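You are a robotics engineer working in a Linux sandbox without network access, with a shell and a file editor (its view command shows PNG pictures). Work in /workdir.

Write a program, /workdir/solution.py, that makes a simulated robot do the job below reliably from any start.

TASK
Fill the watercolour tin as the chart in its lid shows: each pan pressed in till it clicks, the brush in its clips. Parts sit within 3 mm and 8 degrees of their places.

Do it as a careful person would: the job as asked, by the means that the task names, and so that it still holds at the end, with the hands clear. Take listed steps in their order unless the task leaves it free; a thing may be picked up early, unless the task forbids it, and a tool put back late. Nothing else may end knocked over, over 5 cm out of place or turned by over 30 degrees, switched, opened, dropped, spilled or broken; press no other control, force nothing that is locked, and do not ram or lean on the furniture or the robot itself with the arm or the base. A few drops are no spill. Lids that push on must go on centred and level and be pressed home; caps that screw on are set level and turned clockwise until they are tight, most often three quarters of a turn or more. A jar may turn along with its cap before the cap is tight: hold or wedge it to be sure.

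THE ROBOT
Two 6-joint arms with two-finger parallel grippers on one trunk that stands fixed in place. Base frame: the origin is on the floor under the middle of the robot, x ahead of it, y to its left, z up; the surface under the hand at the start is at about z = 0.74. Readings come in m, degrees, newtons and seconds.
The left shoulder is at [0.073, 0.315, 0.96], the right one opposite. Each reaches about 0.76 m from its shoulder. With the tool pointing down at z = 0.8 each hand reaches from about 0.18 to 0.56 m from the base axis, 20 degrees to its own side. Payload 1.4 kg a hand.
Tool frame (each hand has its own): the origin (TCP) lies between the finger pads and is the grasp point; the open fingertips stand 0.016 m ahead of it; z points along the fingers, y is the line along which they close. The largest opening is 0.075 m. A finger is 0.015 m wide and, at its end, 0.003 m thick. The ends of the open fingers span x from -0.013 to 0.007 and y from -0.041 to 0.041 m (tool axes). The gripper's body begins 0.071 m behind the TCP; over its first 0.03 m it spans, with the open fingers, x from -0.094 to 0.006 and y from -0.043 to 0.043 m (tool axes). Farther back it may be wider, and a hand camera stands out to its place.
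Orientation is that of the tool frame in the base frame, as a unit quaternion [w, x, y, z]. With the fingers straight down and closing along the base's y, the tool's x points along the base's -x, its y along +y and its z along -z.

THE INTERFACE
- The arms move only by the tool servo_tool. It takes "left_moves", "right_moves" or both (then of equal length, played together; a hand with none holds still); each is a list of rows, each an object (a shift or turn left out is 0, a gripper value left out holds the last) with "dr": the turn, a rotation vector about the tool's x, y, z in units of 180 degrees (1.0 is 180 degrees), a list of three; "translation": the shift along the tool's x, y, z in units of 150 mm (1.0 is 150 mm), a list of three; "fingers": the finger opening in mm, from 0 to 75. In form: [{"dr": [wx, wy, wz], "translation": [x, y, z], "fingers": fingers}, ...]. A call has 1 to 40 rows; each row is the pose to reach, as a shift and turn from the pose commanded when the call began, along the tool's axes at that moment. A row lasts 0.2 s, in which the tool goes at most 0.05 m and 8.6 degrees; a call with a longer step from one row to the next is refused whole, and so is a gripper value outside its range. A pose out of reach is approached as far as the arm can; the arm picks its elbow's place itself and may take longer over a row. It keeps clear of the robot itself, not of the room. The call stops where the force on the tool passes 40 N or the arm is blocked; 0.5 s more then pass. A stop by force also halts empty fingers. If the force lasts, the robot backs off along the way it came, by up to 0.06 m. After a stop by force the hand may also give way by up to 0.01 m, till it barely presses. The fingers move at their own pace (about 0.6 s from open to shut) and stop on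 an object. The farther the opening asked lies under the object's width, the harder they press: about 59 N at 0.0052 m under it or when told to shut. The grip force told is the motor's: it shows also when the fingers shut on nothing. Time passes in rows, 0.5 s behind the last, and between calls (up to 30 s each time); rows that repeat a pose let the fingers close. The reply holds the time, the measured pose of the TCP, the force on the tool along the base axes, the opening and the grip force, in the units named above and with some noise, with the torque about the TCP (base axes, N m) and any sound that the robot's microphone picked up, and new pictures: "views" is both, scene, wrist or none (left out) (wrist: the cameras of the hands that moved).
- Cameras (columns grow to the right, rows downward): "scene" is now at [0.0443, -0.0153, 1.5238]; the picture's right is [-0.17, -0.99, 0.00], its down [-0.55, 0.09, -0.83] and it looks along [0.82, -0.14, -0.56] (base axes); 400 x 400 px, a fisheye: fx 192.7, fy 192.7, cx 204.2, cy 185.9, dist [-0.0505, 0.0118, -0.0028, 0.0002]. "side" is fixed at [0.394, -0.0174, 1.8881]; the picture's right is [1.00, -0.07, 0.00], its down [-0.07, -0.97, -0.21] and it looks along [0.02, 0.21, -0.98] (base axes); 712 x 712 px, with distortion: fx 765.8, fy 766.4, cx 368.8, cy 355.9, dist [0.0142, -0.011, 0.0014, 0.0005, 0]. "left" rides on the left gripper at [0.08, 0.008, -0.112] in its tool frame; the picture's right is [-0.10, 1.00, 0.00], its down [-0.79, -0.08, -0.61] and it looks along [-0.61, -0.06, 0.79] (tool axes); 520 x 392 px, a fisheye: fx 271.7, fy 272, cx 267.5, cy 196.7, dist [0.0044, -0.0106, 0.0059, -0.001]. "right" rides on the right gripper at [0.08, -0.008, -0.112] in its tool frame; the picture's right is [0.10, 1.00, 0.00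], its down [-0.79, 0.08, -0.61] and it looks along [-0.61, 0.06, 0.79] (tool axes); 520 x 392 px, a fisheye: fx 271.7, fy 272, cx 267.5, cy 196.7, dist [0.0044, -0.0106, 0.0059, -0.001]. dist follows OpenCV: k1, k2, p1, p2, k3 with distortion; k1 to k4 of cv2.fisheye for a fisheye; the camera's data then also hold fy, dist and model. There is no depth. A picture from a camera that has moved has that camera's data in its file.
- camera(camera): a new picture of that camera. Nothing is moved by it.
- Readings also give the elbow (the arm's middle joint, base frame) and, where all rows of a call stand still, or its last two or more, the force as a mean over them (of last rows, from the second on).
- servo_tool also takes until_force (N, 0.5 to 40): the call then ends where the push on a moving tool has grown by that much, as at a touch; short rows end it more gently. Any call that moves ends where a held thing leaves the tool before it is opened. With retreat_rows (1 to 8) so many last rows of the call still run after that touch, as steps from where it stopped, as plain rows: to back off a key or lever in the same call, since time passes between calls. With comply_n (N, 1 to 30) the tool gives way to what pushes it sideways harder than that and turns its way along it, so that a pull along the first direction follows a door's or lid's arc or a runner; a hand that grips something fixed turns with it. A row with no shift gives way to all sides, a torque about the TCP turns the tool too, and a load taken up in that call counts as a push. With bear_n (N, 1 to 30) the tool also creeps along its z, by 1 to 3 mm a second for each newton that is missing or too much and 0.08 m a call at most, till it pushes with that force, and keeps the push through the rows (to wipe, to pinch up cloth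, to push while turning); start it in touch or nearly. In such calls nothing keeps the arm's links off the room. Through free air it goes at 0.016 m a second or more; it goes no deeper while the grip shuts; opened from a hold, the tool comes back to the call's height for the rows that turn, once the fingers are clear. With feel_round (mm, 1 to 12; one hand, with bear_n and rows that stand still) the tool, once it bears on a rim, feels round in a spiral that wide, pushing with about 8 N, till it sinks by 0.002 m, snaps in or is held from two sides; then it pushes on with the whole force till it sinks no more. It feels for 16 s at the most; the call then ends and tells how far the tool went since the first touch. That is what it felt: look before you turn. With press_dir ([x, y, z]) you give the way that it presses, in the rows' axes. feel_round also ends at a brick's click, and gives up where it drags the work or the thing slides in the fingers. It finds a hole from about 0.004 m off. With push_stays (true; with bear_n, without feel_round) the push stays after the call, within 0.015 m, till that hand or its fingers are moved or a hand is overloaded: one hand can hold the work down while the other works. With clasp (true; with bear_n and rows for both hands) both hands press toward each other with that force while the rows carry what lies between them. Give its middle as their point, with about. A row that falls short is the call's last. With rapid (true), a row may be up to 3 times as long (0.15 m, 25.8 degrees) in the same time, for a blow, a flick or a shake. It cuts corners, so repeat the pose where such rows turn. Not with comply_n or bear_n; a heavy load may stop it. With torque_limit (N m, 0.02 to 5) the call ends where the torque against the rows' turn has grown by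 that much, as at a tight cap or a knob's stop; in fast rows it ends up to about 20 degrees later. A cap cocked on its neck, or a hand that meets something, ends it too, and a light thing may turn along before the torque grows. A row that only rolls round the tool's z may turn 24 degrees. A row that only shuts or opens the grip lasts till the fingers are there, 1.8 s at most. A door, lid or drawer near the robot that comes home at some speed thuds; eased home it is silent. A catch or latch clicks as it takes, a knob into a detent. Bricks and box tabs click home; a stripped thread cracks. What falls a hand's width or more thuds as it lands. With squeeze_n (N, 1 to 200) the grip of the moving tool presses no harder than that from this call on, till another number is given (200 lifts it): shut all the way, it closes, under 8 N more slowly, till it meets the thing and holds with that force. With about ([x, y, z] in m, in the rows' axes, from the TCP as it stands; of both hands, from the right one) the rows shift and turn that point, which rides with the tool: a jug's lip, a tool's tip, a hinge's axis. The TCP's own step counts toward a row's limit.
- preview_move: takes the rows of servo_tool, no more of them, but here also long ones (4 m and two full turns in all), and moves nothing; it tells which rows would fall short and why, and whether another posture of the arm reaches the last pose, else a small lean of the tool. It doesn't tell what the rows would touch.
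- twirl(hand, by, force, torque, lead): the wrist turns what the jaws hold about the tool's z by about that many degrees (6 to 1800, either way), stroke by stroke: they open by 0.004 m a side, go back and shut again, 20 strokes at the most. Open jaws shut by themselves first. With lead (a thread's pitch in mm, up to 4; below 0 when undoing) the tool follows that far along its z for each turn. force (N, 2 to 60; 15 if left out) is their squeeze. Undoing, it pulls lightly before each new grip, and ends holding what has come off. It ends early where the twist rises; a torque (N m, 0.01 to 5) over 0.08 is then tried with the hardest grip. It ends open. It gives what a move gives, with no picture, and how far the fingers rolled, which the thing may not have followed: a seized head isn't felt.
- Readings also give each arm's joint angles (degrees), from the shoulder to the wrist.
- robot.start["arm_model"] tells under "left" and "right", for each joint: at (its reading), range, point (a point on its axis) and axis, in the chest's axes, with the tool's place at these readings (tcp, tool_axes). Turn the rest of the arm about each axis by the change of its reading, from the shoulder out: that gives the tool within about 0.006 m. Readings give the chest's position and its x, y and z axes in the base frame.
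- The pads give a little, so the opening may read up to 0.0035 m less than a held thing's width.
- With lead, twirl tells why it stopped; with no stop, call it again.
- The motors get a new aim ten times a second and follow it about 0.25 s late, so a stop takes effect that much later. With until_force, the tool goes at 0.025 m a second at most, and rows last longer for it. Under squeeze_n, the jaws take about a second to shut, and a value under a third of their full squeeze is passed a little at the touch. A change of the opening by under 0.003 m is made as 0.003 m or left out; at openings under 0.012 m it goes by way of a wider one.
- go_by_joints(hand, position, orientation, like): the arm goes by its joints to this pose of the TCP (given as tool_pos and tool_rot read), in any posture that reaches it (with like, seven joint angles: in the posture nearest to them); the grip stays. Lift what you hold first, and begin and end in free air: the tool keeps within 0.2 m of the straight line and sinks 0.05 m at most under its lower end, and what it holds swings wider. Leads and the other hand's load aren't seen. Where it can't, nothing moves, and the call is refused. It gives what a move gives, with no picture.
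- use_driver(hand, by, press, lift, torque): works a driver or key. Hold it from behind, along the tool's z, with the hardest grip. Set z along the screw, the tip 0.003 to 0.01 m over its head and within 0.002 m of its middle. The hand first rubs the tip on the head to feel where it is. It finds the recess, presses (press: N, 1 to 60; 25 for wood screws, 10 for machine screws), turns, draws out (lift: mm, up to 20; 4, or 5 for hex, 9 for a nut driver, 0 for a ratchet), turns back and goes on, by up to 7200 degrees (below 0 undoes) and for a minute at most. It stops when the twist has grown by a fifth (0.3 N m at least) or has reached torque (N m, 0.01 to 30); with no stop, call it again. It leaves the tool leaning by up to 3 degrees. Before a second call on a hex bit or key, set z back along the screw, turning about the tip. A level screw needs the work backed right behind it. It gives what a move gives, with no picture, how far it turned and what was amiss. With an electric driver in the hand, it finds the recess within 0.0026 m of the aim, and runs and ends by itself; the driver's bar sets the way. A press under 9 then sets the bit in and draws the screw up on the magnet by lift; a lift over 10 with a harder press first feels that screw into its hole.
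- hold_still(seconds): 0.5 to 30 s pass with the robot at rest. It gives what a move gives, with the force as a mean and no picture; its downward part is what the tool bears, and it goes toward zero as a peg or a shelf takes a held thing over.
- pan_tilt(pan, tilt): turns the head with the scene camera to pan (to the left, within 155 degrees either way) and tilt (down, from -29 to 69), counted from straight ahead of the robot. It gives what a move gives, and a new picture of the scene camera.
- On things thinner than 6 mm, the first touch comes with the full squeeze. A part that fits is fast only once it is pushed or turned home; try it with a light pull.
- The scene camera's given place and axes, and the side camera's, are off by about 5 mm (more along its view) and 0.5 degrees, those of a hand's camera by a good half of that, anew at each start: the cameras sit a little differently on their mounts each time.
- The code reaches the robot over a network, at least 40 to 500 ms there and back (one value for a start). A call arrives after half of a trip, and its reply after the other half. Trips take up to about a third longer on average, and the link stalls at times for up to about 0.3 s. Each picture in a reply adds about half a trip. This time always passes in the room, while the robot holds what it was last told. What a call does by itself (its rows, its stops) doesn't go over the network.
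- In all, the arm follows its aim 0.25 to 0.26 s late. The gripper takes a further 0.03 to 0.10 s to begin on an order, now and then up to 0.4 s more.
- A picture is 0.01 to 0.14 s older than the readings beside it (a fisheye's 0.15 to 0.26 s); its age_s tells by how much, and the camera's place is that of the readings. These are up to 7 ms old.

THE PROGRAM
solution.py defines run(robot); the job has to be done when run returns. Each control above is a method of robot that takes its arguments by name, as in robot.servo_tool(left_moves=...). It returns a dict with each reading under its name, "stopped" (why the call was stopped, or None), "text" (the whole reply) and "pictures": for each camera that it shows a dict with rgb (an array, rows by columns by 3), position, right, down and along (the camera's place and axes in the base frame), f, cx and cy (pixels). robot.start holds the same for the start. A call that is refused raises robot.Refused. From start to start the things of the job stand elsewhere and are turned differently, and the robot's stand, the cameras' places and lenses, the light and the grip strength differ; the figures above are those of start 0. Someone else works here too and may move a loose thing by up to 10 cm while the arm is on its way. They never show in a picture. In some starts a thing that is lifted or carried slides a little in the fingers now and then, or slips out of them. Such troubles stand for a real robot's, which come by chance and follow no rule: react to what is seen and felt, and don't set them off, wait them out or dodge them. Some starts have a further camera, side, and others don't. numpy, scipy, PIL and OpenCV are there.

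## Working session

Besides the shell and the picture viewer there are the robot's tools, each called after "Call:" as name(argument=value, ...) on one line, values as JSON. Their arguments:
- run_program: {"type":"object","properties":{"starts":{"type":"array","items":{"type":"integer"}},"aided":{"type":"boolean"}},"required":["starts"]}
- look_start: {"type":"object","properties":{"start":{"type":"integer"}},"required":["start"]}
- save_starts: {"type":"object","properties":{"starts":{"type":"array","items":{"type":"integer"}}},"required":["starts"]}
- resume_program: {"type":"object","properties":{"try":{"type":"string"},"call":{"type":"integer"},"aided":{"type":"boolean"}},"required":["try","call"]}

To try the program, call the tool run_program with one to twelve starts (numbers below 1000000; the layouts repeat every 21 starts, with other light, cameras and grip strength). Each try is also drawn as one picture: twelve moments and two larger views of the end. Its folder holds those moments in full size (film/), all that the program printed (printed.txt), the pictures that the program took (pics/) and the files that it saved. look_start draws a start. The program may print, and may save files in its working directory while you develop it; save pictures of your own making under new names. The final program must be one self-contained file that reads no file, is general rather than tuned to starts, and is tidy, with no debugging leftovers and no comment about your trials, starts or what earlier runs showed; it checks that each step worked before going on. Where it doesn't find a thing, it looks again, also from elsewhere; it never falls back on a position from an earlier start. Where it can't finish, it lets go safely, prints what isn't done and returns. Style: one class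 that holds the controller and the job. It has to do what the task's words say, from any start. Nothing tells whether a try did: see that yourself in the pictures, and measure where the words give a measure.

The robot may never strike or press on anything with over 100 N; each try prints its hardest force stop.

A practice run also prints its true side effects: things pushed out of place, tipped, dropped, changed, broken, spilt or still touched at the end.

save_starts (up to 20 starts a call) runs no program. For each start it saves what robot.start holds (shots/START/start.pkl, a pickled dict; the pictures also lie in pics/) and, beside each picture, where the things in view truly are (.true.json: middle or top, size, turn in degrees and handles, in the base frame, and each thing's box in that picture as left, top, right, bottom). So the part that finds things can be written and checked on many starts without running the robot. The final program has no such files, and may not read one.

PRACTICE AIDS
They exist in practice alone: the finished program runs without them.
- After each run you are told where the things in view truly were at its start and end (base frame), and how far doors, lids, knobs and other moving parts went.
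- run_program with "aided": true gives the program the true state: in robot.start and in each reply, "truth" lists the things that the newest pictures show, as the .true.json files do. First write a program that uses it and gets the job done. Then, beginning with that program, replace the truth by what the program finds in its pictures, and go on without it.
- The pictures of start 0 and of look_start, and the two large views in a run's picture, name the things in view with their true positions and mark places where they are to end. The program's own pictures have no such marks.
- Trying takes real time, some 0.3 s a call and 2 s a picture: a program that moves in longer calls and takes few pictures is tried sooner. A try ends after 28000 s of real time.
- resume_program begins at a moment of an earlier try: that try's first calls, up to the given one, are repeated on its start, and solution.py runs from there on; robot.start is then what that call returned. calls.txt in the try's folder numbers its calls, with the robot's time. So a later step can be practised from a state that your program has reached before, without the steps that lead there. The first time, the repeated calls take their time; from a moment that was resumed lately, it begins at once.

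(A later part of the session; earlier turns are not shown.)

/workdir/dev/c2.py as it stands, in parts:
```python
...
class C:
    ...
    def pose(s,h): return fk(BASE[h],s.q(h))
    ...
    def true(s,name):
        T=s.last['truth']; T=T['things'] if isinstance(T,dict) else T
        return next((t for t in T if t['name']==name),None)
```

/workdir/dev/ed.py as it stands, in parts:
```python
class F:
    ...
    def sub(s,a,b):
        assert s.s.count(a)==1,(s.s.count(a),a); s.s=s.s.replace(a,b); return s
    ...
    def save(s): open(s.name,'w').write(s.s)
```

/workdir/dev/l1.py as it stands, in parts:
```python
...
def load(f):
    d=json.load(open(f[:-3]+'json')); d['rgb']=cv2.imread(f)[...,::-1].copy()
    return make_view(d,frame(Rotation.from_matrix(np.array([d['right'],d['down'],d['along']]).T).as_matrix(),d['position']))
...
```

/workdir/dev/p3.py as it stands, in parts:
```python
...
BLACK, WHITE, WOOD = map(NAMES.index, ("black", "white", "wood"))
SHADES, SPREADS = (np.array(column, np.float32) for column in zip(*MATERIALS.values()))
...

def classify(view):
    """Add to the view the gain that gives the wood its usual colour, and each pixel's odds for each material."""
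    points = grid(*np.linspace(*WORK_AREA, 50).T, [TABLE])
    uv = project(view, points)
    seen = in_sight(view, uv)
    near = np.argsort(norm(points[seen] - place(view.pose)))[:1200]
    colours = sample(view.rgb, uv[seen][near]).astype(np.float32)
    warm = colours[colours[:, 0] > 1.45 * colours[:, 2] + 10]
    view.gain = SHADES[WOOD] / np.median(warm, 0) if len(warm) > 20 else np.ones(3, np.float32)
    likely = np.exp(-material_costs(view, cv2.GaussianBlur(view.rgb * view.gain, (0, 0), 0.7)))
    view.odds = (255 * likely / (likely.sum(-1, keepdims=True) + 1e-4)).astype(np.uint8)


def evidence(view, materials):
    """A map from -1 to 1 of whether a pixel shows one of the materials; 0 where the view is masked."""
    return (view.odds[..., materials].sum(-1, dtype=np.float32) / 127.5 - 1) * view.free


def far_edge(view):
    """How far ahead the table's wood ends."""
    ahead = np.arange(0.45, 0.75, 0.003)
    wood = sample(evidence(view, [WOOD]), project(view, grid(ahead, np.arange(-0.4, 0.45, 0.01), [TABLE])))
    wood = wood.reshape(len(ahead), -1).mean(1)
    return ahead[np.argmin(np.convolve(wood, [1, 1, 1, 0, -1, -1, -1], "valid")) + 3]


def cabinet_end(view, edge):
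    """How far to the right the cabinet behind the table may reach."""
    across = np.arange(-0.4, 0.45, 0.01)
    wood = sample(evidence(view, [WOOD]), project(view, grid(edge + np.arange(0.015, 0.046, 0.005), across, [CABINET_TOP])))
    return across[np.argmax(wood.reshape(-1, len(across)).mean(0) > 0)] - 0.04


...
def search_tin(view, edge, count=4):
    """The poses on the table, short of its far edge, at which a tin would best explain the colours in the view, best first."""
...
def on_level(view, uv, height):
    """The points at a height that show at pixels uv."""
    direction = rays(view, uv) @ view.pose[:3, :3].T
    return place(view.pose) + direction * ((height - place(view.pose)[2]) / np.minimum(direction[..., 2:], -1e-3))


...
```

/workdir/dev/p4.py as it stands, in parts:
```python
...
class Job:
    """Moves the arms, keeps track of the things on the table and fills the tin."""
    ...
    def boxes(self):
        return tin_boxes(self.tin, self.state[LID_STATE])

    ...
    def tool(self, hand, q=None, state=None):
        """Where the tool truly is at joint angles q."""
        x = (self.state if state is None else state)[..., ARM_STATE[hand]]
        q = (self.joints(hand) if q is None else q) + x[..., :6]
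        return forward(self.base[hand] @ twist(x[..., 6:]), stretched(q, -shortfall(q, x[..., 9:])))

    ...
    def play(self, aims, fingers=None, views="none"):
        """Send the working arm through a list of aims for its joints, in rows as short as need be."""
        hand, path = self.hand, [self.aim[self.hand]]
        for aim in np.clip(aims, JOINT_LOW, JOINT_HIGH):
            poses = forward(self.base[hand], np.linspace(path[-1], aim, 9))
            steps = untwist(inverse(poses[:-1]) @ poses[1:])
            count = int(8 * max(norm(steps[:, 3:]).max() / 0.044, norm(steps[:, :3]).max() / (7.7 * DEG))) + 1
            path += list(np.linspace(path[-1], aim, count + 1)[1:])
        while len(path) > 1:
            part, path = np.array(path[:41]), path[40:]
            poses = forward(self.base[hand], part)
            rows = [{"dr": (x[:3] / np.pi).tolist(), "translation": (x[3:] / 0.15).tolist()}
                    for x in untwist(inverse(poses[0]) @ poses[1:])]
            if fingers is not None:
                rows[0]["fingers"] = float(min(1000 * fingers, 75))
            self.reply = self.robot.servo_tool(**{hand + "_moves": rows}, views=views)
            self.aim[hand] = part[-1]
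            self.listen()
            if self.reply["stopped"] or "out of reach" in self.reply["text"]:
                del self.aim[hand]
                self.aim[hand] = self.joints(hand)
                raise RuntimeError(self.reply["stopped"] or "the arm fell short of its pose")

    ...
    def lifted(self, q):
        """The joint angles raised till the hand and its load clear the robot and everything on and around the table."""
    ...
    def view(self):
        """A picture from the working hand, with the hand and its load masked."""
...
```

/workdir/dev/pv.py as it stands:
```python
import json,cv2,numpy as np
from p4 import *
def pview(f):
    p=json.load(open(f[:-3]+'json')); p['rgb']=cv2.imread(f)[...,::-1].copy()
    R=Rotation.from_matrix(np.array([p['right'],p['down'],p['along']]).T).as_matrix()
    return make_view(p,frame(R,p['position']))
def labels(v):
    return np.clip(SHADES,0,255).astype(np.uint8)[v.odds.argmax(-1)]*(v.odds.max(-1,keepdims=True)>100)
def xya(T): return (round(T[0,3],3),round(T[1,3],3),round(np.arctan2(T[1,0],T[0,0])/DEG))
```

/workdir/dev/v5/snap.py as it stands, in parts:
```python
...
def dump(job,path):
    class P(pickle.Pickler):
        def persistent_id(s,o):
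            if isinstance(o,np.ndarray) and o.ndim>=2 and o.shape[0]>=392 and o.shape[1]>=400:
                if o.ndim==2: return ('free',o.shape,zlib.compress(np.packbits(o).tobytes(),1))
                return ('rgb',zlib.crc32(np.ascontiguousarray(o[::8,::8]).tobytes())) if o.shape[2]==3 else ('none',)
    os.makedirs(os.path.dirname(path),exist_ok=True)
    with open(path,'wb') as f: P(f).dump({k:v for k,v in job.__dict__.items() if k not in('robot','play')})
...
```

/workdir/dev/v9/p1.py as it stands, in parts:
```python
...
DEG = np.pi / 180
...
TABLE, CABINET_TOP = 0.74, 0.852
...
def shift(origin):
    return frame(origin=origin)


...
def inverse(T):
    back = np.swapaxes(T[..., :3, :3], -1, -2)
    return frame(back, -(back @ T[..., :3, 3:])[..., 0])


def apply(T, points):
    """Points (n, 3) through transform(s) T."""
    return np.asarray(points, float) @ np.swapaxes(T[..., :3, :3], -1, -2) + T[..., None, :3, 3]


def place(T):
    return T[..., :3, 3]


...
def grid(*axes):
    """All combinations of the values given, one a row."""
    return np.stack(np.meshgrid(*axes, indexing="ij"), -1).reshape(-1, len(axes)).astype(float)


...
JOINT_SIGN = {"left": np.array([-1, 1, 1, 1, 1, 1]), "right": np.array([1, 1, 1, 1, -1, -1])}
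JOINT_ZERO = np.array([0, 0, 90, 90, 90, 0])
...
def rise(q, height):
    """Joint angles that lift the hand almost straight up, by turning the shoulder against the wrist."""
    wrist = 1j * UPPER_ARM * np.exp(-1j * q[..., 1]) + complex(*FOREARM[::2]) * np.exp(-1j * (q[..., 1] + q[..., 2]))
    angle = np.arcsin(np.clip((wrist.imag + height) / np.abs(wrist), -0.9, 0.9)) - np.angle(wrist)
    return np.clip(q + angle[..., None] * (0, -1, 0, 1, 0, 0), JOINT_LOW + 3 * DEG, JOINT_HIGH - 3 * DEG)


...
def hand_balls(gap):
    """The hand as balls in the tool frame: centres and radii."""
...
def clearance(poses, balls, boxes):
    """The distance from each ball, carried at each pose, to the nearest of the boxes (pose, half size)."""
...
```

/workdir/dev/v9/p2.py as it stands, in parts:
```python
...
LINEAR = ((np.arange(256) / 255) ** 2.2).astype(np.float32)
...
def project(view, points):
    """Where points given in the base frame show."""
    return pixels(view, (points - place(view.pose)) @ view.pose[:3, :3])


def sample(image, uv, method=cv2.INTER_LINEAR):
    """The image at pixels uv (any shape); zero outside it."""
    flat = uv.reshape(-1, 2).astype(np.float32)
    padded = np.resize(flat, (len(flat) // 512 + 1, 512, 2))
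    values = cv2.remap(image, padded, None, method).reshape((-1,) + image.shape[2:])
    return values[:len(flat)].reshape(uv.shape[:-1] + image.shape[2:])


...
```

View /workdir/dev/m1.png

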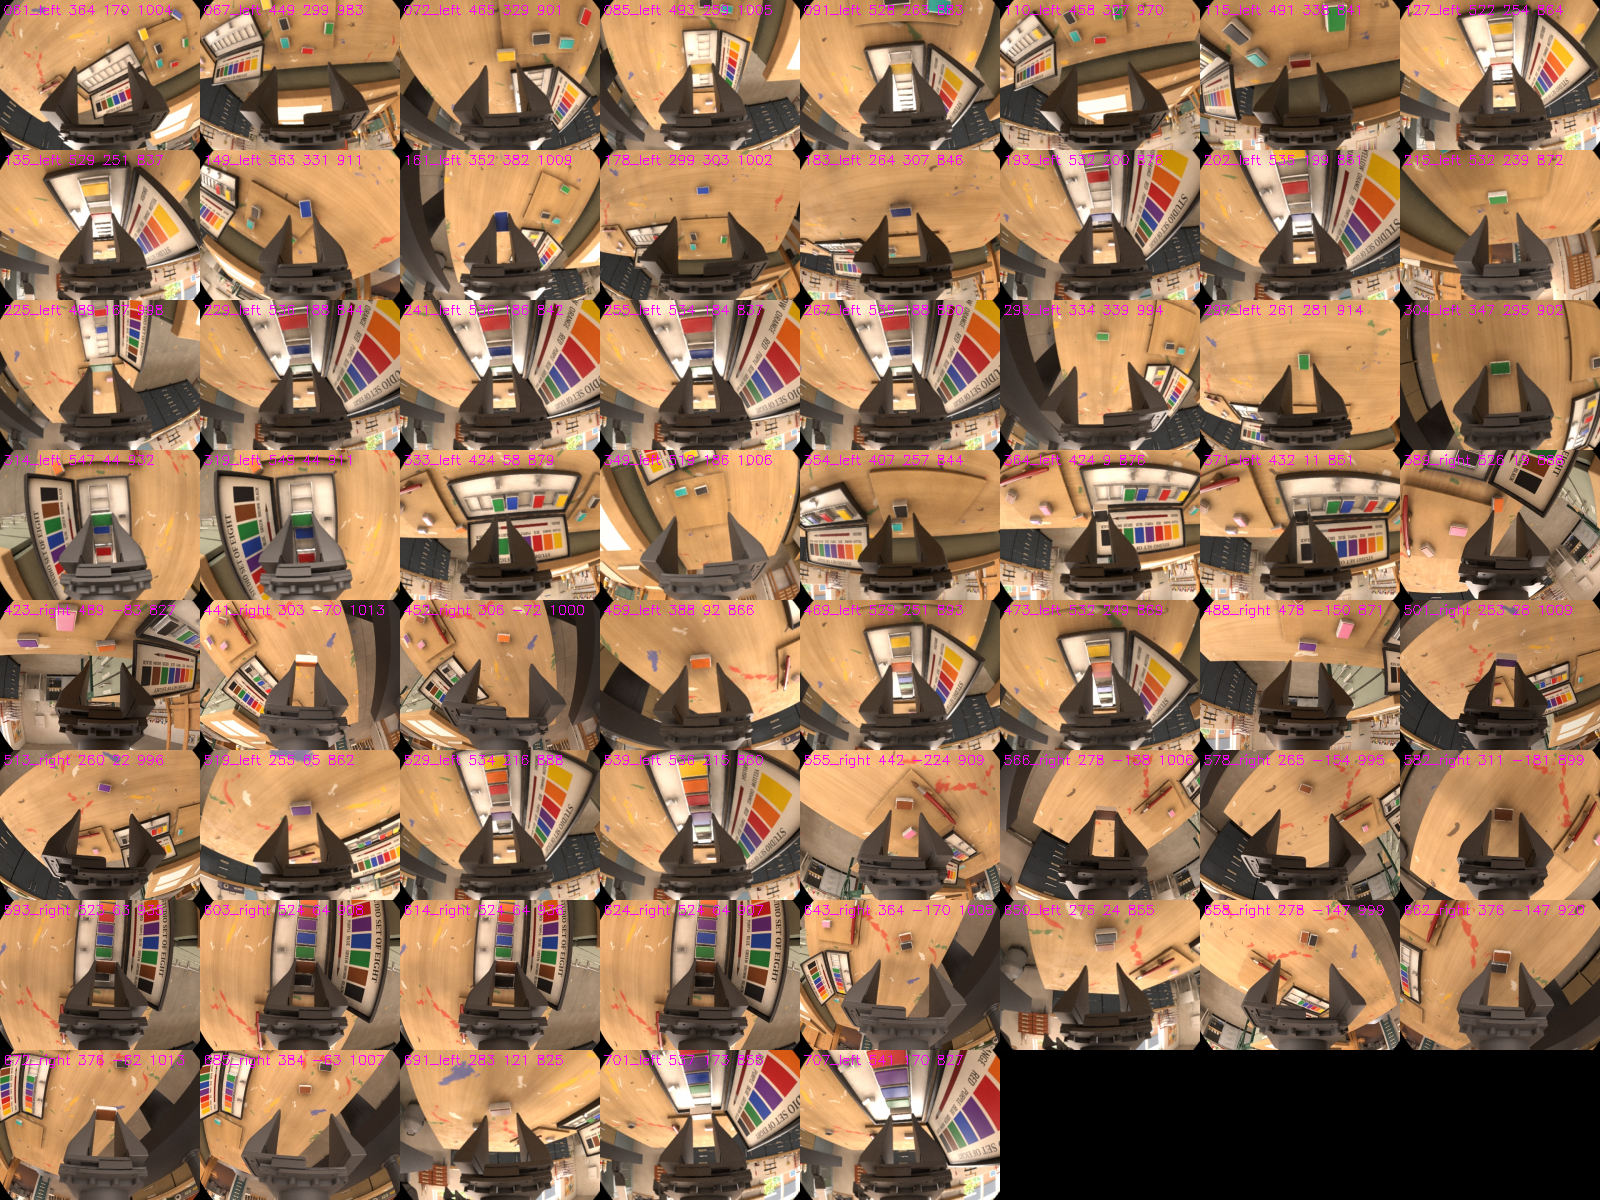

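```bash
cd /workdir/dev; python - <<'E'
import cv2,numpy as np
ims=[]
for n in (591,593,597,603,612,614,619,624,634,643):
    im=cv2.imread(f'/workdir/runs/052_start420/pics/{n}_right.png')[90:270,190:350]
    im=cv2.resize((255*(im/255.)**0.7).astype(np.uint8),None,fx=2,fy=2,interpolation=cv2.INTER_CUBIC); cv2.putText(im,str(n),(3,18),0,.6,(255,0,255),2); ims.append(im)
cv2.imwrite('m1.png',np.vstack([np.hstack(ims[:5]),np.hstack(ims[5:])]))
E
sed -n 535,590p ../runs/052_start420/calls.txt | tr '\n' ';' | sed 's/servo_tool//g'
```

```text
535 1419.7 s ;536 1420.5 s ;537 1424.1 s ;538 1427.7 s ;539 1430.9 s ;540 1434.4 s ;541 1437.9 s ;542 1438.7 s ;543 1442.1 s ;544 1443.7 s ;545 1445.4 s ;546 1447.0 s ;547 1449.4 s ;548 1451.9 s ;549 1452.7 s go_by_joints;550 1457.0 s ;551 1457.9 s ;552 1462.6 s ;553 1463.5 s ;554 1467.6 s ;555 1470.8 s ;556 1474.2 s ;557 1475.0 s ;558 1478.8 s ;559 1481.9 s ;560 1485.5 s ;561 1488.8 s ;562 1489.7 s ;563 1493.0 s ;564 1495.0 s ;565 1496.7 s ;566 1498.3 s ;567 1500.0 s ;568 1502.2 s ;569 1504.6 s ;570 1505.5 s go_by_joints;571 1514.0 s ;572 1514.9 s ;573 1519.7 s ;574 1524.0 s ;575 1527.5 s ;576 1528.3 s ;577 1529.4 s ;578 1531.7 s ;579 1532.5 s go_by_joints;580 1536.0 s ;581 1536.8 s ;582 1544.2 s ;583 1545.1 s ;584 1553.2 s ;585 1554.0 s go_by_joints;586 1559.9 s ;587 1560.8 s ;588 1565.8 s ;589 1566.7 s ;590 1570.0 s ;
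```

View /workdir/dev/m1.png

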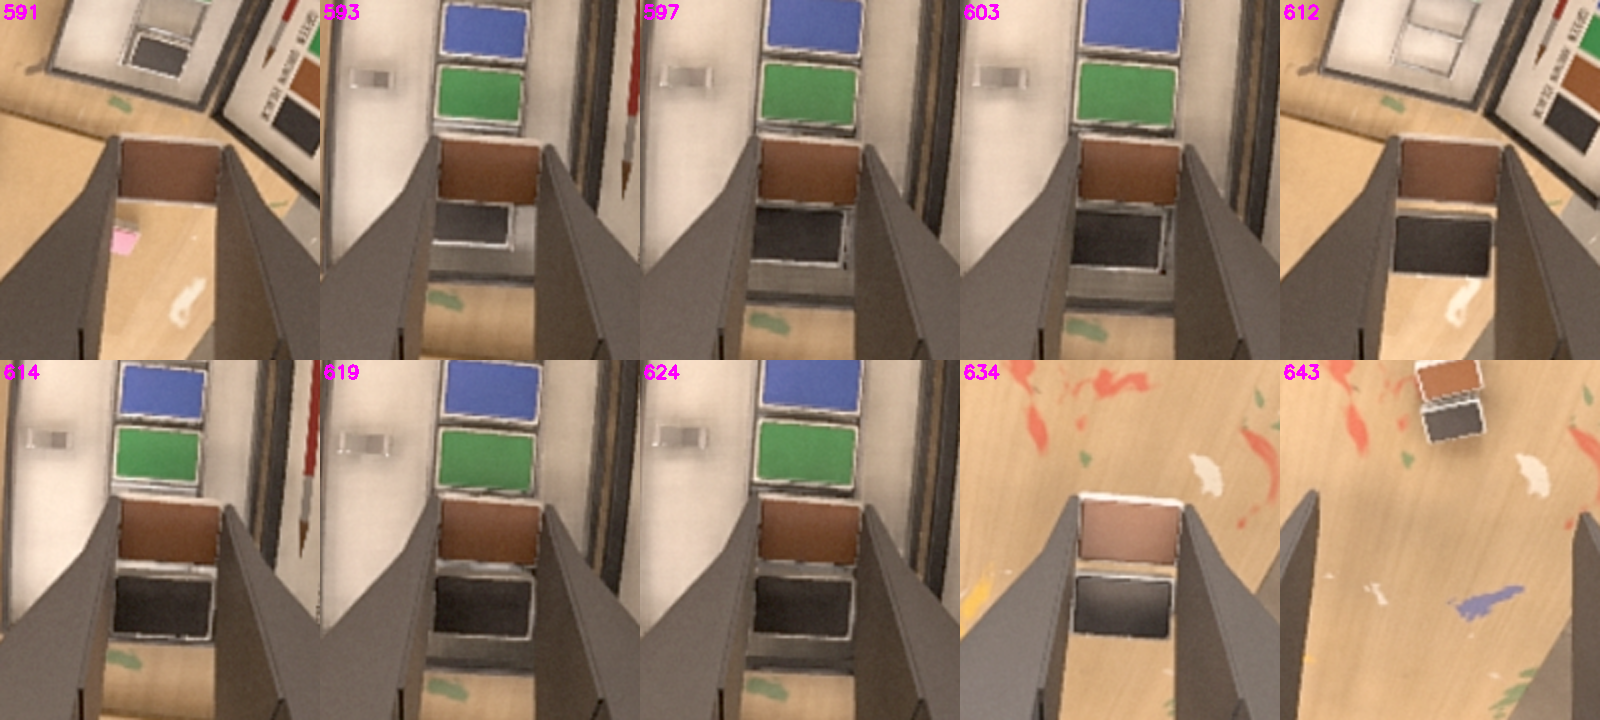

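```bash
cd /workdir; cat > solution.py <<'E'
def run(robot):
    print(robot.start.get("heard"), robot.start["text"][:600])
E
```

```text
(no output)
```

Call:
resume_program(try="052_start420", call=548)

```text
start 420: the program ran to its end; ended at 1452 s after 0 calls; force stops 0; side effects: wc pan black is still touched; wc pan brown is still touched; picture: runs/053_start420/film.png
truly, at the start (base frame, m): watercolour tin middle [0.527, 0.088, 0.746], turned -85.0 degrees; travel brush middle [0.476, -0.12, 0.762], turned -90.0 degrees; gamboge pan middle [0.467, 0.23, 0.754], turned -91.0 degrees; cadmium pan middle [0.622, -0.039, 0.746], turned 25.0 degrees; crimson pan middle [0.606, 0.304, 0.754], turned 168.0 degrees; mauve pan middle [0.61, -0.154, 0.754], turned -4.0 degrees; cobalt pan middle [0.453, 0.346, 0.751], turned 128.0 degrees; viridian pan middle [0.546, 0.358, 0.754], turned 85.0 degrees; umber pan middle [0.517, -0.163, 0.754], turned 36.0 degrees; lampblack pan middle [0.525, 0.258, 0.754], turned -85.0 degrees; pan board middle [0.538, 0.3, 0.744], turned -90.0 degrees; turquoise pan middle [0.575, 0.25, 0.754], turned -90.0 degrees; watercolour tin lid middle [0.597, 0.094, 0.795], turned to 112.0 degrees (shut 0.0, open 112.0); brush board middle [0.538, -0.12, 0.751], turned -90.0 degrees; rose pan middle [0.568, -0.101, 0.754], turned -90.0 degrees
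truly, at the end (base frame, m): watercolour tin middle [0.528, 0.088, 0.746], turned -85.0 degrees; travel brush middle [0.473, -0.123, 0.761], turned -89.0 degrees; gamboge pan middle [0.53, 0.166, 0.751], turned -85.0 degrees; cadmium pan middle [0.531, 0.144, 0.751], turned 95.0 degrees; crimson pan middle [0.533, 0.122, 0.751], turned 95.0 degrees; mauve pan middle [0.535, 0.1, 0.751], turned -85.0 degrees; cobalt pan middle [0.537, 0.078, 0.751], turned -85.0 degrees; viridian pan middle [0.539, 0.056, 0.751], turned 95.0 degrees; umber pan middle [0.523, 0.026, 0.882], turned -85.0 degrees; lampblack pan middle [0.524, 0.004, 0.881], turned -84.0 degrees; watercolour tin lid middle [0.599, 0.095, 0.795], turned to 112.0 degrees (shut 0.0, open 112.0); rose pan middle [0.565, -0.103, 0.754], turned -90.0 degrees; brush board middle [0.535, -0.122, 0.751], turned -90.0 degrees; turquoise pan middle [0.575, 0.25, 0.754], turned -90.0 degrees; pan board middle [0.538, 0.3, 0.744], turned -90.0 degrees; etching paper middle [0.82, 0.24, 0.85], its own corners [[0.745, 0.145, 0.85], [0.895, 0.145, 0.85], [0.895, 0.335, 0.85], [0.745, 0.335, 0.85]], 100% lying open
truly, parts that move: watercolour tin lid turns from 0 (shut) to 112 (open) degrees: 112 at the start, 112 to 112 on the way, 112 at the end
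pop time: 1451.9
left_tool_pos: [0.2435, 0.4713, 0.9715]
left_tool_rot: [0.012, -0.368, 0.93, 0.01]
left_contact_force: [-0.4, -0.5, -0.6]
left_moment: [0.02, 0.01, 0.02]
left_finger_gap: 0.0378
left_finger_force: 0.0
left_joint angles: [-42.7, 3.4, 0.0, 102.7, 72.1, 90.7, 0.5]
left_elbow: [0.0859, 0.3239, 1.2241]
right_tool_pos: [0.5191, 0.0313, 0.8969]
right_tool_rot: [-0.164, 0.647, 0.729, 0.151]
right_contact_force: [0.7, -0.2, -1.4]
right_moment: [0.07, -0.07, -0.01]
right_finger_gap: 0.029
right_finger_force: 59.0
right_joint angles: [25.0, 63.9, 0.0, 34.3, 72.7, 65.7, 110.2]
right_elbow: [0
```

```bash
cd /workdir; cp dev/v9/solution_050.py solution.py
```

```text
(no output)
```

```bash
cd /workdir; cat > solution.py <<'E'
def run(robot):
    print([robot.start["right_" + k] for k in ("joint angles", "tool_pos", "tool_rot", "finger_gap")])
E
```

```text
(no output)
```

Call:
resume_program(try="051_start401", call=179)

```text
start 401: the program ran to its end; ended at 524 s after 0 calls; force stops 0; side effects: wc pan orange is still touched; picture: runs/054_start401/film.png
truly, at the start (base frame, m): watercolour tin middle [0.456, 0.006, 0.746], turned 164.0 degrees; travel brush middle [0.426, -0.17, 0.762], turned -90.0 degrees; gamboge pan middle [0.51, 0.221, 0.754], turned 79.0 degrees; cadmium pan middle [0.483, -0.102, 0.754], turned 81.0 degrees; crimson pan middle [0.387, 0.171, 0.75], turned 96.0 degrees; mauve pan middle [0.455, -0.249, 0.753], turned -9.0 degrees; cobalt pan middle [0.559, 0.314, 0.752], turned 24.0 degrees; viridian pan middle [0.42, 0.313, 0.754], turned 167.0 degrees; umber pan middle [0.518, -0.189, 0.754], turned -90.0 degrees; lampblack pan middle [0.468, 0.297, 0.754], turned -90.0 degrees; pan board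 middle [0.481, 0.241, 0.744], turned -95.0 degrees; turquoise pan middle [0.513, 0.188, 0.754], turned -95.0 degrees; brush board middle [0.488, -0.17, 0.751], turned -90.0 degrees; watercolour tin lid middle [0.437, -0.062, 0.795], turned to 112.0 degrees (shut 0.0, open 112.0); rose pan middle [0.518, -0.151, 0.754], turned -90.0 degrees; etching paper middle [0.77, 0.19, 0.85], its own corners [[0.695, 0.095, 0.85], [0.845, 0.095, 0.85], [0.845, 0.285, 0.85], [0.695, 0.285, 0.85]], 100% lying open
truly, at the end (base frame, m): watercolour tin middle [0.456, 0.005, 0.746], turned 164.0 degrees; travel brush middle [0.426, -0.17, 0.762], turned -90.0 degrees; gamboge pan middle [0.528, -0.024, 0.751], turned 164.0 degrees; cadmium pan middle [0.351, -0.25, 0.746], turned 121.0 degrees; crimson pan middle [0.486, -0.012, 0.751], turned -16.0 degrees; mauve pan middle [0.455, -0.249, 0.753], turned -9.0 degrees; cobalt pan middle [0.559, 0.314, 0.752], turned 24.0 degrees; viridian pan middle [0.42, 0.313, 0.754], turned 167.0 degrees; umber pan middle [0.518, -0.189, 0.754], turned -90.0 degrees; lampblack pan middle [0.468, 0.297, 0.754], turned -90.0 degrees; brush board middle [0.488, -0.17, 0.751], turned -90.0 degrees; rose pan middle [0.518, -0.151, 0.754], turned -90.0 degrees; watercolour tin lid middle [0.44, -0.051, 0.799], turned to 96.3 degrees (shut 0.0, open 112.0); pan board middle [0.481, 0.241, 0.744], turned -95.0 degrees; turquoise pan middle [0.513, 0.188, 0.754], turned -95.0 degrees
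truly, parts that move: watercolour tin lid turns from 0 (shut) to 112 (open) degrees: 112 at the start, 96.3 to 112 on the way, 96.3 at the end
[[9.8, 22.6, 0.0, 132.1, 18.4, 102.4, 68.0], [0.3488, -0.2458, 0.7625], [0.115, 0.488, 0.864, -0.046], 0.0288]
```

```bash
cd /workdir; cp dev/v9/solution_050.py solution.py
```

```text
(no output)
```

```bash
cd /workdir; cat > solution.py <<'E'
def run(robot):
    print([robot.start["right_" + k] for k in ("joint angles", "tool_pos", "tool_rot", "finger_gap")])
E
```

```text
(no output)
```

Call:
resume_program(try="051_start401", call=157)

```text
start 401: the program ran to its end; ended at 464 s after 0 calls; force stops 0; side effects: wc pan orange is still touched; picture: runs/055_start401/film.png
truly, at the start (base frame, m): watercolour tin middle [0.456, 0.006, 0.746], turned 164.0 degrees; travel brush middle [0.426, -0.17, 0.762], turned -90.0 degrees; gamboge pan middle [0.51, 0.221, 0.754], turned 79.0 degrees; cadmium pan middle [0.483, -0.102, 0.754], turned 81.0 degrees; crimson pan middle [0.387, 0.171, 0.75], turned 96.0 degrees; mauve pan middle [0.455, -0.249, 0.753], turned -9.0 degrees; cobalt pan middle [0.559, 0.314, 0.752], turned 24.0 degrees; viridian pan middle [0.42, 0.313, 0.754], turned 167.0 degrees; umber pan middle [0.518, -0.189, 0.754], turned -90.0 degrees; lampblack pan middle [0.468, 0.297, 0.754], turned -90.0 degrees; pan board middle [0.481, 0.241, 0.744], turned -95.0 degrees; turquoise pan middle [0.513, 0.188, 0.754], turned -95.0 degrees; brush board middle [0.488, -0.17, 0.751], turned -90.0 degrees; watercolour tin lid middle [0.437, -0.062, 0.795], turned to 112.0 degrees (shut 0.0, open 112.0); rose pan middle [0.518, -0.151, 0.754], turned -90.0 degrees; etching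 paper middle [0.77, 0.19, 0.85], its own corners [[0.695, 0.095, 0.85], [0.845, 0.095, 0.85], [0.845, 0.285, 0.85], [0.695, 0.285, 0.85]], 100% lying open
truly, at the end (base frame, m): watercolour tin middle [0.456, 0.005, 0.746], turned 164.0 degrees; travel brush middle [0.426, -0.17, 0.762], turned -90.0 degrees; gamboge pan middle [0.528, -0.024, 0.751], turned 164.0 degrees; cadmium pan middle [0.483, -0.102, 0.754], turned 81.0 degrees; crimson pan middle [0.486, -0.012, 0.751], turned -16.0 degrees; mauve pan middle [0.455, -0.249, 0.753], turned -9.0 degrees; cobalt pan middle [0.559, 0.314, 0.752], turned 24.0 degrees; viridian pan middle [0.42, 0.313, 0.754], turned 167.0 degrees; umber pan middle [0.518, -0.189, 0.754], turned -90.0 degrees; lampblack pan middle [0.468, 0.297, 0.754], turned -90.0 degrees; rose pan middle [0.518, -0.151, 0.754], turned -90.0 degrees; brush board middle [0.488, -0.17, 0.751], turned -90.0 degrees; watercolour tin lid middle [0.44, -0.051, 0.799], turned to 96.3 degrees (shut 0.0, open 112.0); turquoise pan middle [0.513, 0.188, 0.754], turned -95.0 degrees; pan board middle [0.481, 0.241, 0.744], turned -95.0 degrees; etching paper middle [0.77, 0.19, 0.85], its own corners [[0.695, 0.095, 0.85], [0.845, 0.095, 0.85], [0.845, 0.285, 0.85], [0.695, 0.285, 0.85]], 100% lying open
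truly, parts that move: watercolour tin lid turns from 0 (shut) to 112 (open) degrees: 112 at the start, 96.3 to 112 on the way, 96.3 at the end
[[11.6, 45.9, 0.0, 100.1, 23.2, 64.6, 113.0], [0.4812, -0.1034, 0.7743], [-0.151, 0.738, 0.631, 0.184], 0.029]
```

```bash
cd /workdir; cp dev/v9/solution_050.py solution.py; ls dev/*.py | xargs -n1 basename | tr '\n' ' '; cat dev/ed.py dev/rec.py; ls shots | wc -l
```

```text
a1.py a2.py a3.py a4.py a5.py a6.py a7.py an1.py an2.py an3.py an4.py an5.py an6.py an7.py an8.py ba1.py ba2.py ba3.py ba4.py built.py c2.py cam.py chk.py cl.py col1.py col2.py collect.py crop.py d1.py d2.py d3.py d4.py d5.py d6.py d7.py data.py dbg.py e1.py e11.py e12.py e13.py e14.py e2.py e3.py e4.py e5.py e6.py e7.py e8.py e9.py ed.py ef.py end.py exp1.py exp2.py f1.py f2.py f3.py f4.py f5.py fake.py fb1.py fing.py g1.py g2.py g3.py g4.py g5.py g6.py g7.py g8.py g9.py h.py h1.py he1.py he2.py k2.py kin.py l1.py l2.py l3.py l4.py l5.py l6.py l6b.py l7.py lag1.py lag2.py lag3.py lidtr.py meas.py mont.py mount.py ov.py ov2.py p1.py p2.py p2_old.py p3.py p3_v2.py p4.py p4_old.py p4_v2.py p4_v3.py pb2.py pb3.py pba.py pf.py pm.py pv.py reach.py rec.py rect.py rl.py s1.py s2.py s3.py s4.py s5.py show.py snap.py summ.py t1.py t10.py t11.py t12.py t13.py t14.py t15.py t16.py t17.py t18.py t2.py t3.py t4.py t5.py t6.py t7.py t8.py t9.py tile.py tr.py tr2.py v1.py v2.py v3.py wrapper.py x1.py x2.py x3.py x4.py x5.py y1.py y2.py y3.py y4.py y5.py y6.py z1.py z2.py z3.py z4.py z5.py z6.py z7.py class F:
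    def __init__(s,name): s.name='/workdir/dev/'+name; s.s=open(s.name).read()
    def sub(s,a,b):
        assert s.s.count(a)==1,(s.s.count(a),a); s.s=s.s.replace(a,b); return s
    def between(s,a,b,new):
        assert s.s.count(a)==1,(s.s.count(a),a)
        i=s.s.index(a); k=s.s.index(b,i+1); s.s=s.s[:i]+new+s.s[k:]; return s
    def save(s): open(s.name,'w').write(s.s)
import pickle,cv2,numpy as np,copy,time
def pack(r):
    r=dict(r); P={}
    for k,p in (r.get('pictures') or {}).items():
        p=dict(p); p['png']=cv2.imencode('.png',p.pop('rgb'),[cv2.IMWRITE_PNG_COMPRESSION,1])[1]; P[k]=p
    r['pictures']=P; return r
def unpack(r):
    r=dict(r); r['pictures']={k:dict(p,rgb=cv2.imdecode(p['png'],1)) for k,p in r['pictures'].items()}; return r
class Rec:
    def __init__(s,robot,strip=False):
        s.r=robot; s.Refused=robot.Refused; s.f=open('log.pkl','wb'); s.n=0; s.strip=strip; s.note={}; s.hook=None
        pickle.dump(('start',{},pack(robot.start),{}),s.f); s.start=robot.start; s.last=robot.start
    def __getattr__(s,name):
        def call(**kw):
            try: r=getattr(s.r,name)(**kw)
            except s.Refused as e:
                pickle.dump((name,kw,{'refused':str(e),'pictures':{}},{}),s.f); s.n+=1; raise
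            s.n+=1; s.last=r; pickle.dump((name,kw,pack(r),s.hook() if s.hook else {}),s.f); s.f.flush(); return r
        return call
def load(run):
    L=[]; f=open(run+'/log.pkl','rb')
    while True:
        try: L.append(pickle.load(f))
        except EOFError: return L
100
```

```bash
cd /workdir/dev; cat > l8.py <<'E'
from pv import *
np.set_printoptions(precision=3,suppress=True,linewidth=150)
class R: start={'chest position':[0,0,0.96]}
j=Job(R); j.hand='right'
j.state[-3:]=0.456,0.005,164*DEG
q=(np.delete([11.6, 45.9, 0.0, 100.1, 23.2, 64.6, 113.0],2)-JOINT_ZERO)*JOINT_SIGN['right']*DEG
print(q/DEG)
T=j.tool('right',q); print(T)
d=np.array([0.483,-0.102,0.754])-apply(T,[(0,0,0.0135)])[0]; print('offset',d)
balls=hand_balls(0.042)
for h in (0,.012,.035,.055,.07,.085,.1,.12,.14):
    T=shift(d)@j.tool('right',rise(q,np.array(h))); c=clearance(T,balls,j.boxes[1:])
    print(h,apply(inverse(j.tin),[place(T)]),c.min().round(4),balls[c.argmin()])
print(j.lifted(q)/DEG, place(j.tool('right',j.lifted(q))))
for n in (188,191,194): print(pview(f'/workdir/runs/051_start401/pics/{n}_right.png').pose[:3,3])
E
python l8.py; python - <<'E'
import cv2,numpy as np
cv2.imwrite('/workdir/dev/m1.png',np.hstack([cv2.imread(f'/workdir/runs/051_start401/pics/{n}_right.png') for n in (188,191)]))
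E
```

```text
[  11.6   45.9   10.1  -66.8   25.4 -113. ]
[[ 0.137  0.987  0.077  0.48 ]
 [ 0.878 -0.158  0.452 -0.104]
 [ 0.459  0.006 -0.888  0.775]
 [ 0.     0.     0.     1.   ]]
offset [ 0.002 -0.004 -0.009]
0 [[-0.056  0.102  0.026]] 0.0269 [0.005 0.022 0.015 0.002]
0.012 [[-0.056  0.102  0.038]] 0.0227 [0.005 0.022 0.015 0.002]
0.035 [[-0.053  0.103  0.061]] 0.0151 [0.005 0.022 0.015 0.002]
0.055 [[-0.051  0.104  0.081]] 0.009 [0.005 0.022 0.015 0.002]
0.07 [[-0.048  0.106  0.096]] 0.0047 [0.005 0.022 0.015 0.002]
0.085 [[-0.045  0.107  0.111]] 0.0035 [0.005 0.022 0.015 0.002]
0.1 [[-0.041  0.109  0.126]] 0.0174 [0.001 0.022 0.015 0.002]
0.12 [[-0.034  0.113  0.146]] 0.0366 [-0.003  0.022  0.015  0.002]
0.14 [[-0.027  0.116  0.166]] 0.0565 [-0.003  0.022  0.015  0.002]
[  11.6     28.355   10.1    -49.255   25.4   -113.   ] [ 0.458 -0.108  0.888]
[ 0.384 -0.091  0.999]
[ 0.475 -0.089  0.944]
[ 0.477 -0.083  0.923]
```

View /workdir/dev/m1.png

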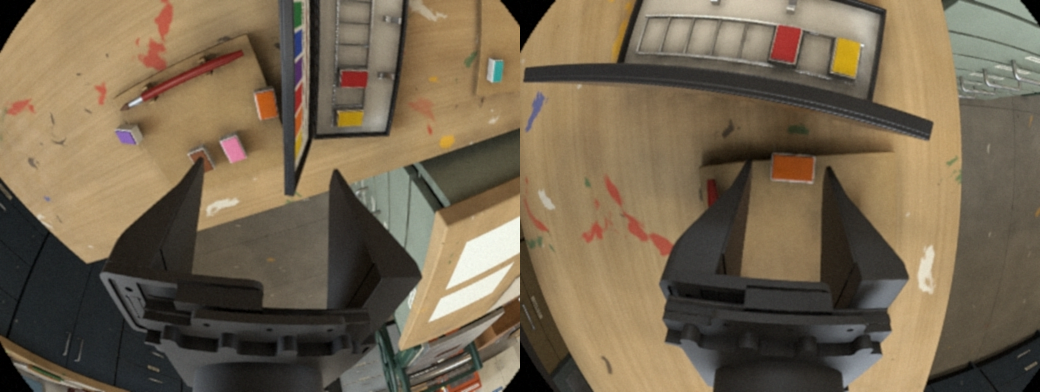

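```bash
cd /workdir/dev; mkdir -p v10; cp p1.py p2.py p3.py p4.py v10/; ls ../shots/200 ../shots/200/pics; cat > h2.py <<'E'
from pv import *
import glob,re,os,sys,pickle
TIN={}
for f in glob.glob('/workdir/shots/*/pics/*.true.json'):
    s=int(f.split('/')[3])
    d=json.load(open(f)); d=d if isinstance(d,list) else d.get('things',d)
    for t in d:
        if t['name']=='watercolour tin': TIN.setdefault(s%21,set()).add((round(t['centre'][0],3),round(t['centre'][1],3),round(t['yaw'])))
print({k:sorted(v)[:2] for k,v in sorted(TIN.items())})
pickle.dump({k:sorted(v)[0] for k,v in TIN.items()},open('tins.pkl','wb'))
heads={}
for run in sorted(glob.glob('/workdir/runs/*')):
    fs=[f for f in sorted(glob.glob(run+'/pics/*_scene.png')) if not f.endswith('000_scene.png')]
    if fs and abs(json.load(open(fs[0][:-3]+'json'))['along'][2]+0.883)<0.02: heads[int(run.split('start')[1])]=fs[0]
print(len(heads)); pickle.dump(heads,open('heads.pkl','wb'))
E
python h2.py
```

```text
../shots/200:
pics
start.pkl

../shots/200/pics:
000_left.json
000_left.png
000_left.true.json
000_right.json
000_right.png
000_right.true.json
000_scene.json
000_scene.png
000_scene.true.json
000_side.json
000_side.png
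000_side.true.json
{0: [(0.527, 0.088, -85)], 1: [(0.519, -0.097, 23)], 2: [(0.456, 0.006, 164)], 3: [(0.513, 0.095, 101)], 4: [(0.521, -0.017, 82)], 5: [(0.44, 0.035, 176)], 6: [(0.426, 0.117, -12)], 7: [(0.52, 0.076, 11)], 8: [(0.425, -0.067, 71)], 9: [(0.432, -0.07, 96)], 10: [(0.383, -0.083, 22)], 11: [(0.477, 0.053, -13)], 12: [(0.41, -0.072, -28)], 13: [(0.498, -0.006, 43)], 14: [(0.427, -0.123, -88)], 15: [(0.51, 0.04, -178)], 16: [(0.512, 0.134, 16)], 17: [(0.422, -0.008, 28)], 18: [(0.476, -0.028, 168)], 19: [(0.472, -0.022, -149)], 20: [(0.49, -0.064, -124)]}
109
```

Call:
save_starts(starts=[2000,2001,2002,2003,2004,2005,2006,2007,2008,2009,2010,2011,2012,2013,2014,2015,2016,2017,2018,2019])

```text
shots/2000: start.pkl, pics/000_scene.true.json, pics/000_right.true.json, pics/000_left.true.json, pics/000_side.true.json
shots/2001: start.pkl, pics/000_scene.true.json, pics/000_right.true.json, pics/000_left.true.json, pics/000_side.true.json
shots/2002: start.pkl, pics/000_scene.true.json, pics/000_right.true.json, pics/000_left.true.json, pics/000_side.true.json
shots/2003: start.pkl, pics/000_scene.true.json, pics/000_right.true.json, pics/000_left.true.json, pics/000_side.true.json
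shots/2004: start.pkl, pics/000_scene.true.json, pics/000_right.true.json, pics/000_left.true.json, pics/000_side.true.json
shots/2005: start.pkl, pics/000_scene.true.json, pics/000_right.true.json, pics/000_left.true.json, pics/000_side.true.json
shots/2006: start.pkl, pics/000_scene.true.json, pics/000_right.true.json, pics/000_left.true.json, pics/000_side.true.json
shots/2007: start.pkl, pics/000_scene.true.json, pics/000_right.true.json, pics/000_left.true.json, pics/000_side.true.json
shots/2008: start.pkl, pics/000_scene.true.json, pics/000_right.true.json, pics/000_left.true.json, pics/000_side.true.json
shots/2009: start.pkl, pics/000_scene.true.json, pics/000_right.true.json, pics/000_left.true.json, pics/000_side.true.json
shots/2010: start.pkl, pics/000_scene.true.json, pics/000_right.true.json, pics/000_left.true.json, pics/000_side.true.json
shots/2011: start.pkl, pics/000_scene.true.json, pics/000_right.true.json, pics/000_left.true.json, pics/000_side.true.json
shots/2012: start.pkl, pics/000_scene.true.json, pics/000_right.true.json, pics/000_left.true.json, pics/000_side.true.json
shots/2013: start.pkl, pics/000_scene.true.json, pics/000_right.true.json, pics/000_left.true.json, pics/000_side.true.json
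shots/2014: start.pkl, pics/000_scene.true.json, pics/000_right.true.json, pics/000_left.true.json, pics/000_side.true.json
shots/2015: start.pkl, pics/000_scene.true.json, pics/000_right.true.json, pics/000_left.true.json, pics/000_side.true.json
shots/2016: start.pkl, pics/000_scene.true.json, pics/000_right.true.json, pics/000_left.true.json, pics/000_side.true.json
shots/2017: start.pkl, pics/000_scene.true.json, pics/000_right.true.json, pics/000_left.true.json, pics/000_side.true.json
shots/2018: start.pkl, pics/000_scene.true.json, pics/000_right.true.json, pics/000_left.true.json, pics/000_side.true.json
shots/2019: start.pkl, pics/000_scene.true.json, pics/000_right.true.json, pics/000_left.true.json, pics/000_side.true.json
```

```bash
cd /workdir/dev; python - <<'E'
from ed import F
f=F('p3.py') if 'def classify' in open('p3.py').read() else F('p2.py')
print(f.name)
f.sub('''def evidence(view, materials):''','''def even_out(view):
    """Give the wood its usual colour all along the table in a view of it, as one end may be bleached or shaded."""
    points, stations = grid(np.arange(0.27, 0.54, 0.01), np.arange(-0.45, 0.5, 0.01), [TABLE]), np.arange(-0.45, 0.5, 0.05)
    colours = sample(view.rgb, project(view, points))
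    gains = np.array([SHADES[WOOD] / np.median(colours[np.abs(points[:, 1] - y) < 0.17] + 1.0, 0) for y in stations])
    along = on_level(view, np.indices(view.free.shape)[::-1].transpose(1, 2, 0), TABLE)[..., 1]
    gain = np.stack([np.interp(along, stations, channel) for channel in gains.T], -1)
    view.rgb = np.minimum(view.rgb * gain, 255).astype(np.uint8)


def evidence(view, materials):''').save()
E
grep -n "^def on_level\|^def even_out" p?.py
cat > h3.py <<'E'
from pv import *
import pickle,sys,glob,collections
TIN=pickle.load(open('tins.pkl','rb')); heads=pickle.load(open('heads.pkl','rb'))
part=int(sys.argv[1]); out=[]
def harsh(v,rng):
    x=np.linspace(-1,1,400)[None,:,None]*rng.choice([-1,1])
    k=np.exp(rng.uniform(0.0,0.5)+rng.uniform(0.3,0.9)*np.tanh(2.5*x))
    v.rgb=(np.minimum(LINEAR[v.rgb]*k,1)**(1/2.2)*255*rng.uniform(0.9,1)).astype(np.uint8)
for s,f in sorted(heads.items())[part::2]:
    for aug in (0,1):
        row=[s,aug]
        for new in (0,1):
            v=pview(f)
            if aug: harsh(v,np.random.default_rng(s))
            if new: even_out(v)
            classify(v); e=far_edge(v); c=cabinet_end(v,e); tx,ty,ta=TIN[s%21]
            d=[np.hypot(T[0,3]-tx,T[1,3]-ty) for T in search_tin(v,e)]
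            row+=[e,c,d[0],min(d[:3])]
        out.append(row)
pickle.dump(out,open(f'h3_{part}.pkl','wb'))
E
export OPENBLAS_NUM_THREADS=1; (timeout 560 python h3.py 0 & timeout 560 python h3.py 1; wait)
cat > h4.py <<'E'
import pickle,numpy as np
A=np.array(sum((pickle.load(open(f'h3_{p}.pkl','rb')) for p in (0,1)),[]))
np.set_printoptions(precision=3,suppress=True,linewidth=150)
lay=A[:,0].astype(int)%21
E=np.array([np.median(A[(lay==l)&(A[:,1]==0),2]) for l in lay]); C=np.array([np.median(A[(lay==l)&(A[:,1]==0),3]) for l in lay])
for aug in (0,1):
    m=A[:,1]==aug
    for n,o in (('old',2),('new',6)):
        print(aug,n,m.sum(),'edge off',(abs(A[m,o]-E[m])>0.015).sum(),'cab too left',(A[m,o+1]-C[m]>0.03).sum(),'cab too right',(A[m,o+1]-C[m]<-0.05).sum(),'first wrong',(A[m,o+2]>0.06).sum(),'all wrong',(A[m,o+3]>0.06).sum())
bad=(abs(A[:,6]-E)>0.015)|(A[:,8]>0.06)|(A[:,7]-C>0.03)
print(np.c_[A,E,C][bad][:25]); print(sorted(set(zip(E.round(2).tolist(),C.round(2).tolist()))))
E
python h4.py
```

```text
/workdir/dev/p3.py
p3.py:70:def even_out(view):
p3.py:388:def on_level(view, uv, height):
0 old 109 edge off 11 cab too left 1 cab too right 0 first wrong 1 all wrong 1
0 new 109 edge off 10 cab too left 0 cab too right 11 first wrong 0 all wrong 0
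1 old 109 edge off 13 cab too left 7 cab too right 7 first wrong 6 all wrong 3
1 new 109 edge off 13 cab too left 2 cab too right 9 first wrong 2 all wrong 1
[[ 64.      0.      0.678  -0.07    0.017   0.017   0.678  -0.07    0.017   0.017   0.698  -0.07 ]
 [ 64.      1.      0.678  -0.07    0.017   0.017   0.678  -0.07    0.017   0.017   0.698  -0.07 ]
 [ 66.      0.      0.666   0.07    0.031   0.031   0.666   0.07    0.031   0.031   0.644   0.07 ]
 [ 66.      1.      0.669   0.08    0.031   0.031   0.66    0.07    0.031   0.031   0.644   0.07 ]
 [110.      1.      0.651   0.02    0.01    0.01    0.651   0.02    0.01    0.009   0.636   0.02 ]
 [227.      0.      0.66   -0.03    0.012   0.012   0.66   -0.04    0.012   0.012   0.642  -0.03 ]
 [227.      1.      0.66   -0.03    0.012   0.012   0.66   -0.03    0.012   0.012   0.642  -0.03 ]
 [315.      0.      0.717   0.07    0.024   0.024   0.717   0.07    0.024   0.024   0.69    0.07 ]
 [315.      1.      0.72    0.07    0.024   0.024   0.72    0.07    0.024   0.024   0.69    0.07 ]
 [409.      0.      0.606  -0.13    0.01    0.01    0.606  -0.13    0.011   0.011   0.59   -0.125]
 [409.      1.      0.606  -0.13    0.011   0.011   0.606  -0.13    0.011   0.011   0.59   -0.125]
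 [411.      0.      0.576  -0.08    0.008   0.008   0.576  -0.08    0.008   0.008   0.591  -0.08 ]
 [411.      1.      0.675  -0.08    0.007   0.007   0.567   0.32    0.008   0.008   0.591  -0.08 ]
 [415.      1.      0.645  -0.44    0.013   0.013   0.645   0.31    0.012   0.012   0.639   0.07 ]
 [417.      1.      0.702  -0.02    0.347   0.307   0.462  -0.44    0.084   0.083   0.693  -0.025]
 [419.      0.      0.711  -0.09    0.016   0.016   0.711  -0.44    0.017   0.017   0.696  -0.08 ]
 [419.      1.      0.711   0.12    0.016   0.016   0.711  -0.42    0.079   0.017   0.696  -0.08 ]
 [  9.      0.      0.666  -0.08    0.016   0.015   0.669  -0.37    0.015   0.015   0.645  -0.07 ]
 [301.      1.      0.708   0.03    0.015   0.015   0.711   0.03    0.015   0.015   0.693   0.02 ]
 [326.      0.      0.648   0.02    0.003   0.003   0.651   0.02    0.003   0.003   0.635   0.02 ]
 [326.      1.      0.651   0.02    0.004   0.004   0.651   0.02    0.004   0.004   0.635   0.02 ]
 [404.      0.      0.651   0.03    0.011   0.011   0.654   0.03    0.011   0.011   0.636   0.02 ]
 [404.      1.      0.654   0.03    0.011   0.011   0.654   0.03    0.012   0.012   0.636   0.02 ]
 [420.      1.      0.678   0.07    0.009   0.009   0.669   0.07    0.009   0.009   0.69    0.07 ]]
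[(0.59, -0.13), (0.59, -0.12), (0.59, -0.08), (0.63, 0.02), (0.64, -0.03), (0.64, 0.02), (0.64, 0.03), (0.64, 0.07), (0.65, -0.07), (0.65, -0.03), (0.65, 0.07), (0.69, -0.02), (0.69, 0.02), (0.69, 0.07), (0.7, -0.08), (0.7, -0.07), (0.7, -0.03)]
```

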